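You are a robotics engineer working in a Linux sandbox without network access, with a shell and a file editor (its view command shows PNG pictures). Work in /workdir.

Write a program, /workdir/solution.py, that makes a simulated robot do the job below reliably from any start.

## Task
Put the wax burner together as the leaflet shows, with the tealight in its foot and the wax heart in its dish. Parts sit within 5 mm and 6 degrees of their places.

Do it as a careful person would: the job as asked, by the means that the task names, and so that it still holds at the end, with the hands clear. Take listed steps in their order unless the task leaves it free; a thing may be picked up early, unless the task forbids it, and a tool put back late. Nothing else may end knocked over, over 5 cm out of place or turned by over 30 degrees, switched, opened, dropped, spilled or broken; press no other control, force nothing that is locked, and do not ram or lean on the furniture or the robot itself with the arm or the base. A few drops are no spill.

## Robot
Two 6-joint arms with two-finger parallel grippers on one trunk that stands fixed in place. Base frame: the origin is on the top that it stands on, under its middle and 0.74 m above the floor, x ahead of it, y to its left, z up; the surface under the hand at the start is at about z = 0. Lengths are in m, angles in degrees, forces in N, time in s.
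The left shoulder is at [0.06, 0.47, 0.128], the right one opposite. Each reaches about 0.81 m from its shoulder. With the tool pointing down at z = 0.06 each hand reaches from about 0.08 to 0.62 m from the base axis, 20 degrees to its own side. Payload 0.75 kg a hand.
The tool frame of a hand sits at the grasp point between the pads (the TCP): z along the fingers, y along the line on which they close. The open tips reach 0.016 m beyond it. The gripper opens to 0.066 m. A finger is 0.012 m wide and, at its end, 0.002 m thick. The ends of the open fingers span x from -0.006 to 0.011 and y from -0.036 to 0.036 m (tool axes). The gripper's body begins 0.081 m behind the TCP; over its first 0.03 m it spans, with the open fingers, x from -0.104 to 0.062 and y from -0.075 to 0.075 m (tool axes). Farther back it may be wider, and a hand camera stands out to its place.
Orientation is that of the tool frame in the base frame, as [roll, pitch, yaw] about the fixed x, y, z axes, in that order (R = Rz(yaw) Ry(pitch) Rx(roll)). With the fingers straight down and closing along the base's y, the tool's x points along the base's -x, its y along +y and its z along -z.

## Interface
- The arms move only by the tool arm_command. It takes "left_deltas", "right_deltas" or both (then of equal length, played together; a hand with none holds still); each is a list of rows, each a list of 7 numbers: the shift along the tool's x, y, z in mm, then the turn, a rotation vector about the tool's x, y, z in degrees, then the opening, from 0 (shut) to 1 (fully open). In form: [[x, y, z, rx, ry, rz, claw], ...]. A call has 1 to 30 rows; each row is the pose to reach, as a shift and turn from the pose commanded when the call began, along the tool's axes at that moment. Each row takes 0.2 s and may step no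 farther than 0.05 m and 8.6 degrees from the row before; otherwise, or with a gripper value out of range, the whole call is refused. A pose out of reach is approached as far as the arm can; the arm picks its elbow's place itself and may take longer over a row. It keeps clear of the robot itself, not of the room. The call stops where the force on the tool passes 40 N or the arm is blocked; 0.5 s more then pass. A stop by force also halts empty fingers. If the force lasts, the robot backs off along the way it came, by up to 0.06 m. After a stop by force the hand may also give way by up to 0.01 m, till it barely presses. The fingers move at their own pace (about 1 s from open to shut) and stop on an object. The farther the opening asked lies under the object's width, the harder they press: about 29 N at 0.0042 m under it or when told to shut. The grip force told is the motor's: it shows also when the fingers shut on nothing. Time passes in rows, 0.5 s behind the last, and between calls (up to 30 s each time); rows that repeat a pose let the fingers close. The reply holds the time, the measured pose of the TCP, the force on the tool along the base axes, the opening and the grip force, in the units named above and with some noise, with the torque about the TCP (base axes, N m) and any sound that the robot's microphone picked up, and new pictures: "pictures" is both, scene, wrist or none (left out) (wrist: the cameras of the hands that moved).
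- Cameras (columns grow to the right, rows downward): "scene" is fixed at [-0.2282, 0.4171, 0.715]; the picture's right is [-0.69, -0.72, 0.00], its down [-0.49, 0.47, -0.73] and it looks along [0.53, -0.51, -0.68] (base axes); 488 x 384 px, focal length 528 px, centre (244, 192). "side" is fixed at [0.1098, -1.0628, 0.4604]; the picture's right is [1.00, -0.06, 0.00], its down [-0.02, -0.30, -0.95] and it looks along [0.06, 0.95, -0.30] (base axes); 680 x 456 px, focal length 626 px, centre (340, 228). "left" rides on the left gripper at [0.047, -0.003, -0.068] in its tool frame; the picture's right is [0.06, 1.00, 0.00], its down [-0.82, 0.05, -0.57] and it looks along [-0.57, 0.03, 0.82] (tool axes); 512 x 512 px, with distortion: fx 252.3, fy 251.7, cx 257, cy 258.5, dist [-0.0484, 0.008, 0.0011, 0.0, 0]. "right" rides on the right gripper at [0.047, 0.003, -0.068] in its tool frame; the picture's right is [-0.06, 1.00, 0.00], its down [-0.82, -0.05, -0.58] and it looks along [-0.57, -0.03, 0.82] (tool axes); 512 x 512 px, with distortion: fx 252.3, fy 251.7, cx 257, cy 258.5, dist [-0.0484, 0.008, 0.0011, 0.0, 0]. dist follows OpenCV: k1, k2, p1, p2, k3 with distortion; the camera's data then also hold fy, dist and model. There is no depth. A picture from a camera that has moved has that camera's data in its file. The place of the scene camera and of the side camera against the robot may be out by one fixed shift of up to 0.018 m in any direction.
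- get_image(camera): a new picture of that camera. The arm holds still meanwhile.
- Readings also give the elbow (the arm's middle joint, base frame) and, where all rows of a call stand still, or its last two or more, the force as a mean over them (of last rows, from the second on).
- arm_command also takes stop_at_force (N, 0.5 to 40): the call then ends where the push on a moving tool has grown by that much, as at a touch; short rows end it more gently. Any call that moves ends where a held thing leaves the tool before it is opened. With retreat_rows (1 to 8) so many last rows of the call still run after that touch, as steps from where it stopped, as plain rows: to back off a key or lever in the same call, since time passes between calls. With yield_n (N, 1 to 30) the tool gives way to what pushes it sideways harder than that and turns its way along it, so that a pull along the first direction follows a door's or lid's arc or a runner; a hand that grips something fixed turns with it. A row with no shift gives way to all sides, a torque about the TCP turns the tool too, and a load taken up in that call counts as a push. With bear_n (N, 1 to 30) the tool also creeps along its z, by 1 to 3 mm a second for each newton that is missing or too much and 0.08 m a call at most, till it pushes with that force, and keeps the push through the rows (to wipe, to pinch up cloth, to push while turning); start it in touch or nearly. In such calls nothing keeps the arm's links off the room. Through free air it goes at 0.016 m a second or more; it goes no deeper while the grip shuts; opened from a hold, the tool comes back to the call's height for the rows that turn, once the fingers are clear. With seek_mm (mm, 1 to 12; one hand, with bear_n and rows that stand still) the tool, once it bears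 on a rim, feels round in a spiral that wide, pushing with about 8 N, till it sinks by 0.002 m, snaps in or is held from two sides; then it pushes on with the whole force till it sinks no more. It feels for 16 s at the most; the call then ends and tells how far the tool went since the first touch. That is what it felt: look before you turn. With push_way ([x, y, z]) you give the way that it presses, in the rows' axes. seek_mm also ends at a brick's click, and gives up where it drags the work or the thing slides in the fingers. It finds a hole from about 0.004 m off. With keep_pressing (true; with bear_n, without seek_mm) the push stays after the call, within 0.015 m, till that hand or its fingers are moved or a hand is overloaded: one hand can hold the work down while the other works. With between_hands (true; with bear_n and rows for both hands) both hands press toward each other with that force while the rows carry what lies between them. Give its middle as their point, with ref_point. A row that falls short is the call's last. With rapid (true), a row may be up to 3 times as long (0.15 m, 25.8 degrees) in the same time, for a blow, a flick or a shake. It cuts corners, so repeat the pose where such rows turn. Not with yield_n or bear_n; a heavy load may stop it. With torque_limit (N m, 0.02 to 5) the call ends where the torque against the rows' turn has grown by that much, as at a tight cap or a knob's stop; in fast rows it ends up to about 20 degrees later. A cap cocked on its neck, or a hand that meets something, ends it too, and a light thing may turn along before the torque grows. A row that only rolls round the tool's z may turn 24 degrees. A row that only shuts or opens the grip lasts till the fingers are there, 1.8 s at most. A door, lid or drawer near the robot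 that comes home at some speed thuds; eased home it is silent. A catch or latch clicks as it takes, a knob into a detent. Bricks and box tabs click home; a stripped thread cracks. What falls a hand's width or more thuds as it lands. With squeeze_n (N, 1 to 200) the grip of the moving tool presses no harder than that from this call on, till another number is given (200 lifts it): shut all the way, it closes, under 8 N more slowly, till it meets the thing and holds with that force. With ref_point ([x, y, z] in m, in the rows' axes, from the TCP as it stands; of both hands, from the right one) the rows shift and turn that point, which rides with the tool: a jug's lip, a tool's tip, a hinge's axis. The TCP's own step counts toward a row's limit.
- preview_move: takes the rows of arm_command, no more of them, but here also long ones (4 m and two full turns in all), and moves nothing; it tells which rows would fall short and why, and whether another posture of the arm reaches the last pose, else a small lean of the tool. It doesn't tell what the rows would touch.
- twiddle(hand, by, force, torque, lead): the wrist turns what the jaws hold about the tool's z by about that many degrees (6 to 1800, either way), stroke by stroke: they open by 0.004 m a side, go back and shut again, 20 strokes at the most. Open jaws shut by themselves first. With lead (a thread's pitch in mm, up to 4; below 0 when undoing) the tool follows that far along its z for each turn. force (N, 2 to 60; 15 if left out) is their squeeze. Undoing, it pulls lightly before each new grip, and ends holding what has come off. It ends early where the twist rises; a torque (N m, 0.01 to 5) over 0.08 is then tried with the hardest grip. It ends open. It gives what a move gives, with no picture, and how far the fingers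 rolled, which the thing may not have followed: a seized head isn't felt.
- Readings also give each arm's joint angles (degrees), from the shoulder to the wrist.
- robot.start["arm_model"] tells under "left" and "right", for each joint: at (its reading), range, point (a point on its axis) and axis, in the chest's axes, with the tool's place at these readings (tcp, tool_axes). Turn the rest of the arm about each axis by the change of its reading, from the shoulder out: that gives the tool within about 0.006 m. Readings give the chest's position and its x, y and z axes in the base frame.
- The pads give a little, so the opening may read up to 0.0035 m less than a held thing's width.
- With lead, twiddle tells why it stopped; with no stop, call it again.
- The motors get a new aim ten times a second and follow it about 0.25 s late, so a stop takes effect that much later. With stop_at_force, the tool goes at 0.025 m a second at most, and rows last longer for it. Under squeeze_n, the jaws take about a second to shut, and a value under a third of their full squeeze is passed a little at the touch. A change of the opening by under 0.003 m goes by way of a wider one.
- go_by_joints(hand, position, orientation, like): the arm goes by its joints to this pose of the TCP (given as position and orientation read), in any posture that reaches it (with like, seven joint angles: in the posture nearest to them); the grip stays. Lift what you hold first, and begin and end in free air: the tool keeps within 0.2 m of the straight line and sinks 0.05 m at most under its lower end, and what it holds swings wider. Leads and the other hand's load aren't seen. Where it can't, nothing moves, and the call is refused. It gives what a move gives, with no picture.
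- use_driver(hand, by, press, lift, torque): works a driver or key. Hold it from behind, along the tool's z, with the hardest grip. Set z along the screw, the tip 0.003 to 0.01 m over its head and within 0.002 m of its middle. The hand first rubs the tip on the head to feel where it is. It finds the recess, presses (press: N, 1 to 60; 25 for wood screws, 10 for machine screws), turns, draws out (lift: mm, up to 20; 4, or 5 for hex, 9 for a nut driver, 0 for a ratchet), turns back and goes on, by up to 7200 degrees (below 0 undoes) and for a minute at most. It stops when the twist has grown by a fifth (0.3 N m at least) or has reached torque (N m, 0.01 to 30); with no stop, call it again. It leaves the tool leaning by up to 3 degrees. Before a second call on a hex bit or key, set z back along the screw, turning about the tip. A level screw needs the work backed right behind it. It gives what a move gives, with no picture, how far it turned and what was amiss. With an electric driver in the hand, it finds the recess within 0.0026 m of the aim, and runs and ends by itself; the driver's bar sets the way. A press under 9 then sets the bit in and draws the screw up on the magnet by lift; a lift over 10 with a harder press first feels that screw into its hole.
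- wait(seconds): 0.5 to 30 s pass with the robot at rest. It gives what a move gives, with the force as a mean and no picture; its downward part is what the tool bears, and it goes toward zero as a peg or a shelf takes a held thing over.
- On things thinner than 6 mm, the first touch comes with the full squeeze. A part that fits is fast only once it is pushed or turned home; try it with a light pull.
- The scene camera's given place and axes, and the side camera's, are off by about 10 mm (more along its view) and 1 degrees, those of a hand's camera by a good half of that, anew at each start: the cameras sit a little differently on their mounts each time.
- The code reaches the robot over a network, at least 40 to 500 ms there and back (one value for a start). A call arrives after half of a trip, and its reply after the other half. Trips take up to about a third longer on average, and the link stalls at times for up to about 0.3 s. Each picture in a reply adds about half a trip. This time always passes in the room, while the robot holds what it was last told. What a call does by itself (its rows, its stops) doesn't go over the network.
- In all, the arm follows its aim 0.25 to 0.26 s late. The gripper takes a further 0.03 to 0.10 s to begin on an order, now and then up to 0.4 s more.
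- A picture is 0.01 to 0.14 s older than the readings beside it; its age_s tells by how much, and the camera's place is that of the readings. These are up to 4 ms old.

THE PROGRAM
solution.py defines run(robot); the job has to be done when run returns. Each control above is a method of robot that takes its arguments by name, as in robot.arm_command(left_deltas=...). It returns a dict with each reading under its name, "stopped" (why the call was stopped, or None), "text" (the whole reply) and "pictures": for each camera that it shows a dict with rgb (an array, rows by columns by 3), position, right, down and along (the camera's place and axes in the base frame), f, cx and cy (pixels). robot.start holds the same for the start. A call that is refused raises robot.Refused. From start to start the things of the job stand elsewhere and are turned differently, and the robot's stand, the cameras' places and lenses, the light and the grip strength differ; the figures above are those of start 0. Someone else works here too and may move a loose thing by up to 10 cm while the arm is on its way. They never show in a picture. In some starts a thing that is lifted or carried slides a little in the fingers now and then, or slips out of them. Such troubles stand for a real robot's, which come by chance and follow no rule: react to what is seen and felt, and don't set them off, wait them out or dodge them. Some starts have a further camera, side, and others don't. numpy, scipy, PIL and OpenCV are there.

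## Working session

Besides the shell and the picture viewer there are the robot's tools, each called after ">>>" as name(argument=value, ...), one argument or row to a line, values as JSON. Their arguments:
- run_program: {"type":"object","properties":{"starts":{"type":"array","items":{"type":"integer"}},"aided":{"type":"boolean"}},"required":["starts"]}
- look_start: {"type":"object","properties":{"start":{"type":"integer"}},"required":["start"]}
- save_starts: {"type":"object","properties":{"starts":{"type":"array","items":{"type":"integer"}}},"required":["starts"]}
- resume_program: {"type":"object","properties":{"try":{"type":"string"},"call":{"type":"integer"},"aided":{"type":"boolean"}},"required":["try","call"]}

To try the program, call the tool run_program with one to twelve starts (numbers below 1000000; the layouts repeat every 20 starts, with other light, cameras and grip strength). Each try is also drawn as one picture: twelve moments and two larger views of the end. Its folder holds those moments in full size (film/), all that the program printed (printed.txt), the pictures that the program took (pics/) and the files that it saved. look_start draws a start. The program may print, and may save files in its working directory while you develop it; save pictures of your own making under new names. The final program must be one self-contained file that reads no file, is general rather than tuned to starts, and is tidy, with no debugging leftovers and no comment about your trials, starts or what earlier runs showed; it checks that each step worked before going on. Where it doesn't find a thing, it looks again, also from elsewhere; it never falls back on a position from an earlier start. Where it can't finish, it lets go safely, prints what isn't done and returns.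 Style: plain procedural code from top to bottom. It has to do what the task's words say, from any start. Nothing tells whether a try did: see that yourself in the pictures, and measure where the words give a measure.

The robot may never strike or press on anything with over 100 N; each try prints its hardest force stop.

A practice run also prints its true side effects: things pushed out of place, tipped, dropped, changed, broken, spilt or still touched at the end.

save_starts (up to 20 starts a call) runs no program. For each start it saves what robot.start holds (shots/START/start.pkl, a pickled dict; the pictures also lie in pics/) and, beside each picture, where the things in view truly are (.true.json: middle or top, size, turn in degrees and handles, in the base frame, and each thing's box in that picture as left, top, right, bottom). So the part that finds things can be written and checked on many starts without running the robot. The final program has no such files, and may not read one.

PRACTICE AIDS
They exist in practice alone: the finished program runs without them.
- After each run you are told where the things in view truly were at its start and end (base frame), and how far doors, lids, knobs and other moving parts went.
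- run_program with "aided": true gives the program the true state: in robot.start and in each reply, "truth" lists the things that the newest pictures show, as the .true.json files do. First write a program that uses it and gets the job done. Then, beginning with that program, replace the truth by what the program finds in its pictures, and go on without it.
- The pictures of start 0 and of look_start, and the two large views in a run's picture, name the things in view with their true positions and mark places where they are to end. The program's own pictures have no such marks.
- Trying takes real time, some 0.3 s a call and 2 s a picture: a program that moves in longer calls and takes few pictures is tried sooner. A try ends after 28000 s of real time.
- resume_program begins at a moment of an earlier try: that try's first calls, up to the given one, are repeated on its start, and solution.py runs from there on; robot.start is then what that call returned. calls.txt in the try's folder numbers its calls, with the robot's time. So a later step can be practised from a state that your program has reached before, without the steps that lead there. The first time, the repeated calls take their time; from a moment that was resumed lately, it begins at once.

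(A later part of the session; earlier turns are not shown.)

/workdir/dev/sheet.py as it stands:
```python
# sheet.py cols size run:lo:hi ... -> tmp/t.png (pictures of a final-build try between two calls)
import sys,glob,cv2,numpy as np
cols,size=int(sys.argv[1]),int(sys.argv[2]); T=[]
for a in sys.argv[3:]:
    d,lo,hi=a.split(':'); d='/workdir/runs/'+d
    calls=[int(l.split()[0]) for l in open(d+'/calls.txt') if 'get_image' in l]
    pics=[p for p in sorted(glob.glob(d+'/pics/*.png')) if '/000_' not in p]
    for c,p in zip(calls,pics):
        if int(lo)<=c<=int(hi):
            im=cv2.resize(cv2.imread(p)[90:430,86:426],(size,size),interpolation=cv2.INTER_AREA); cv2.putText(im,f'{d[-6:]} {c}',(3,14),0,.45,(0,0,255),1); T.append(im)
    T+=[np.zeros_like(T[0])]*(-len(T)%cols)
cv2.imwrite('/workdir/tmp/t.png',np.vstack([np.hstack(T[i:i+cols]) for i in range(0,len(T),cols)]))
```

View /workdir/tmp/t.png

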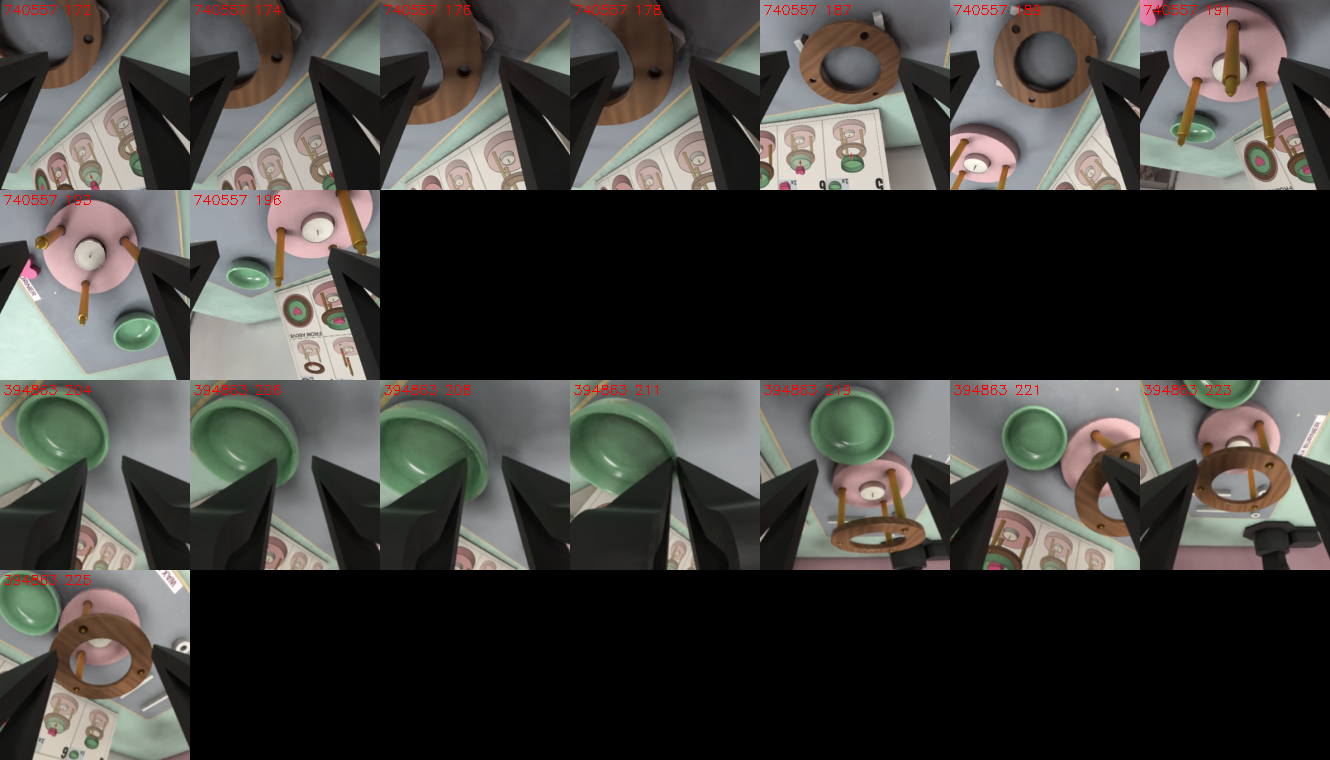

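```bash
cd /workdir && python3 dev/sheet.py 14 100 022_start405084:222:291 021_start73010:30:330
```

```text
(no output)
```

View /workdir/tmp/t.png

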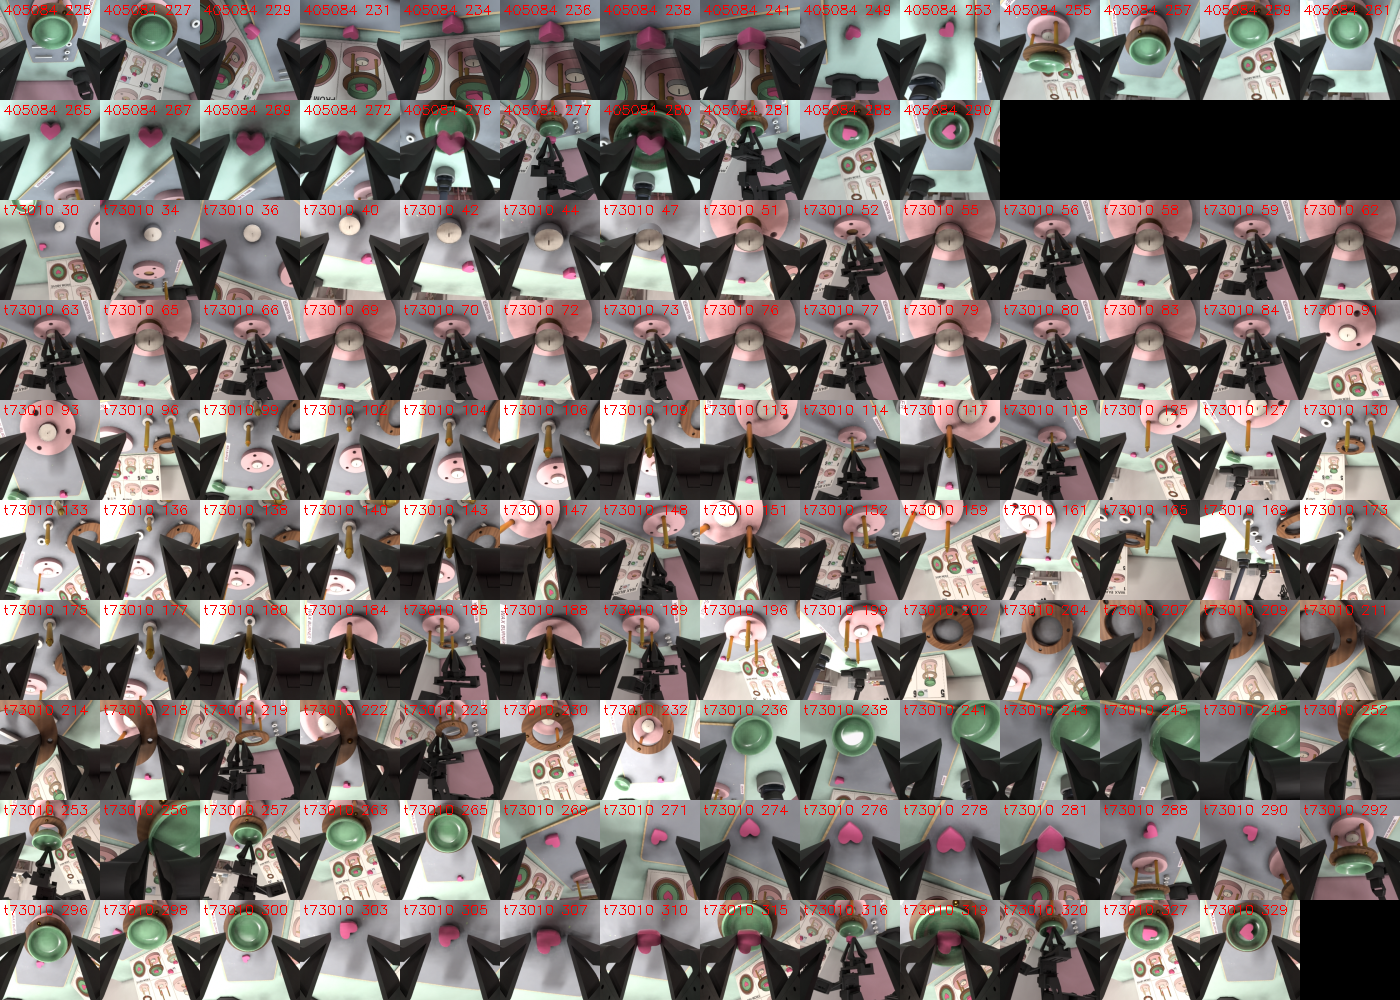

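```bash
cd /workdir && cmp solution.py tmp/sol_final_021.py && echo identical && python3 -m py_compile solution.py && echo compiles && wc -l solution.py && grep -nE "open\(|np\.load|imread|imwrite|pickle|truth|\.save\(" solution.py | head
```

```text
identical
compiles
1383 solution.py
```

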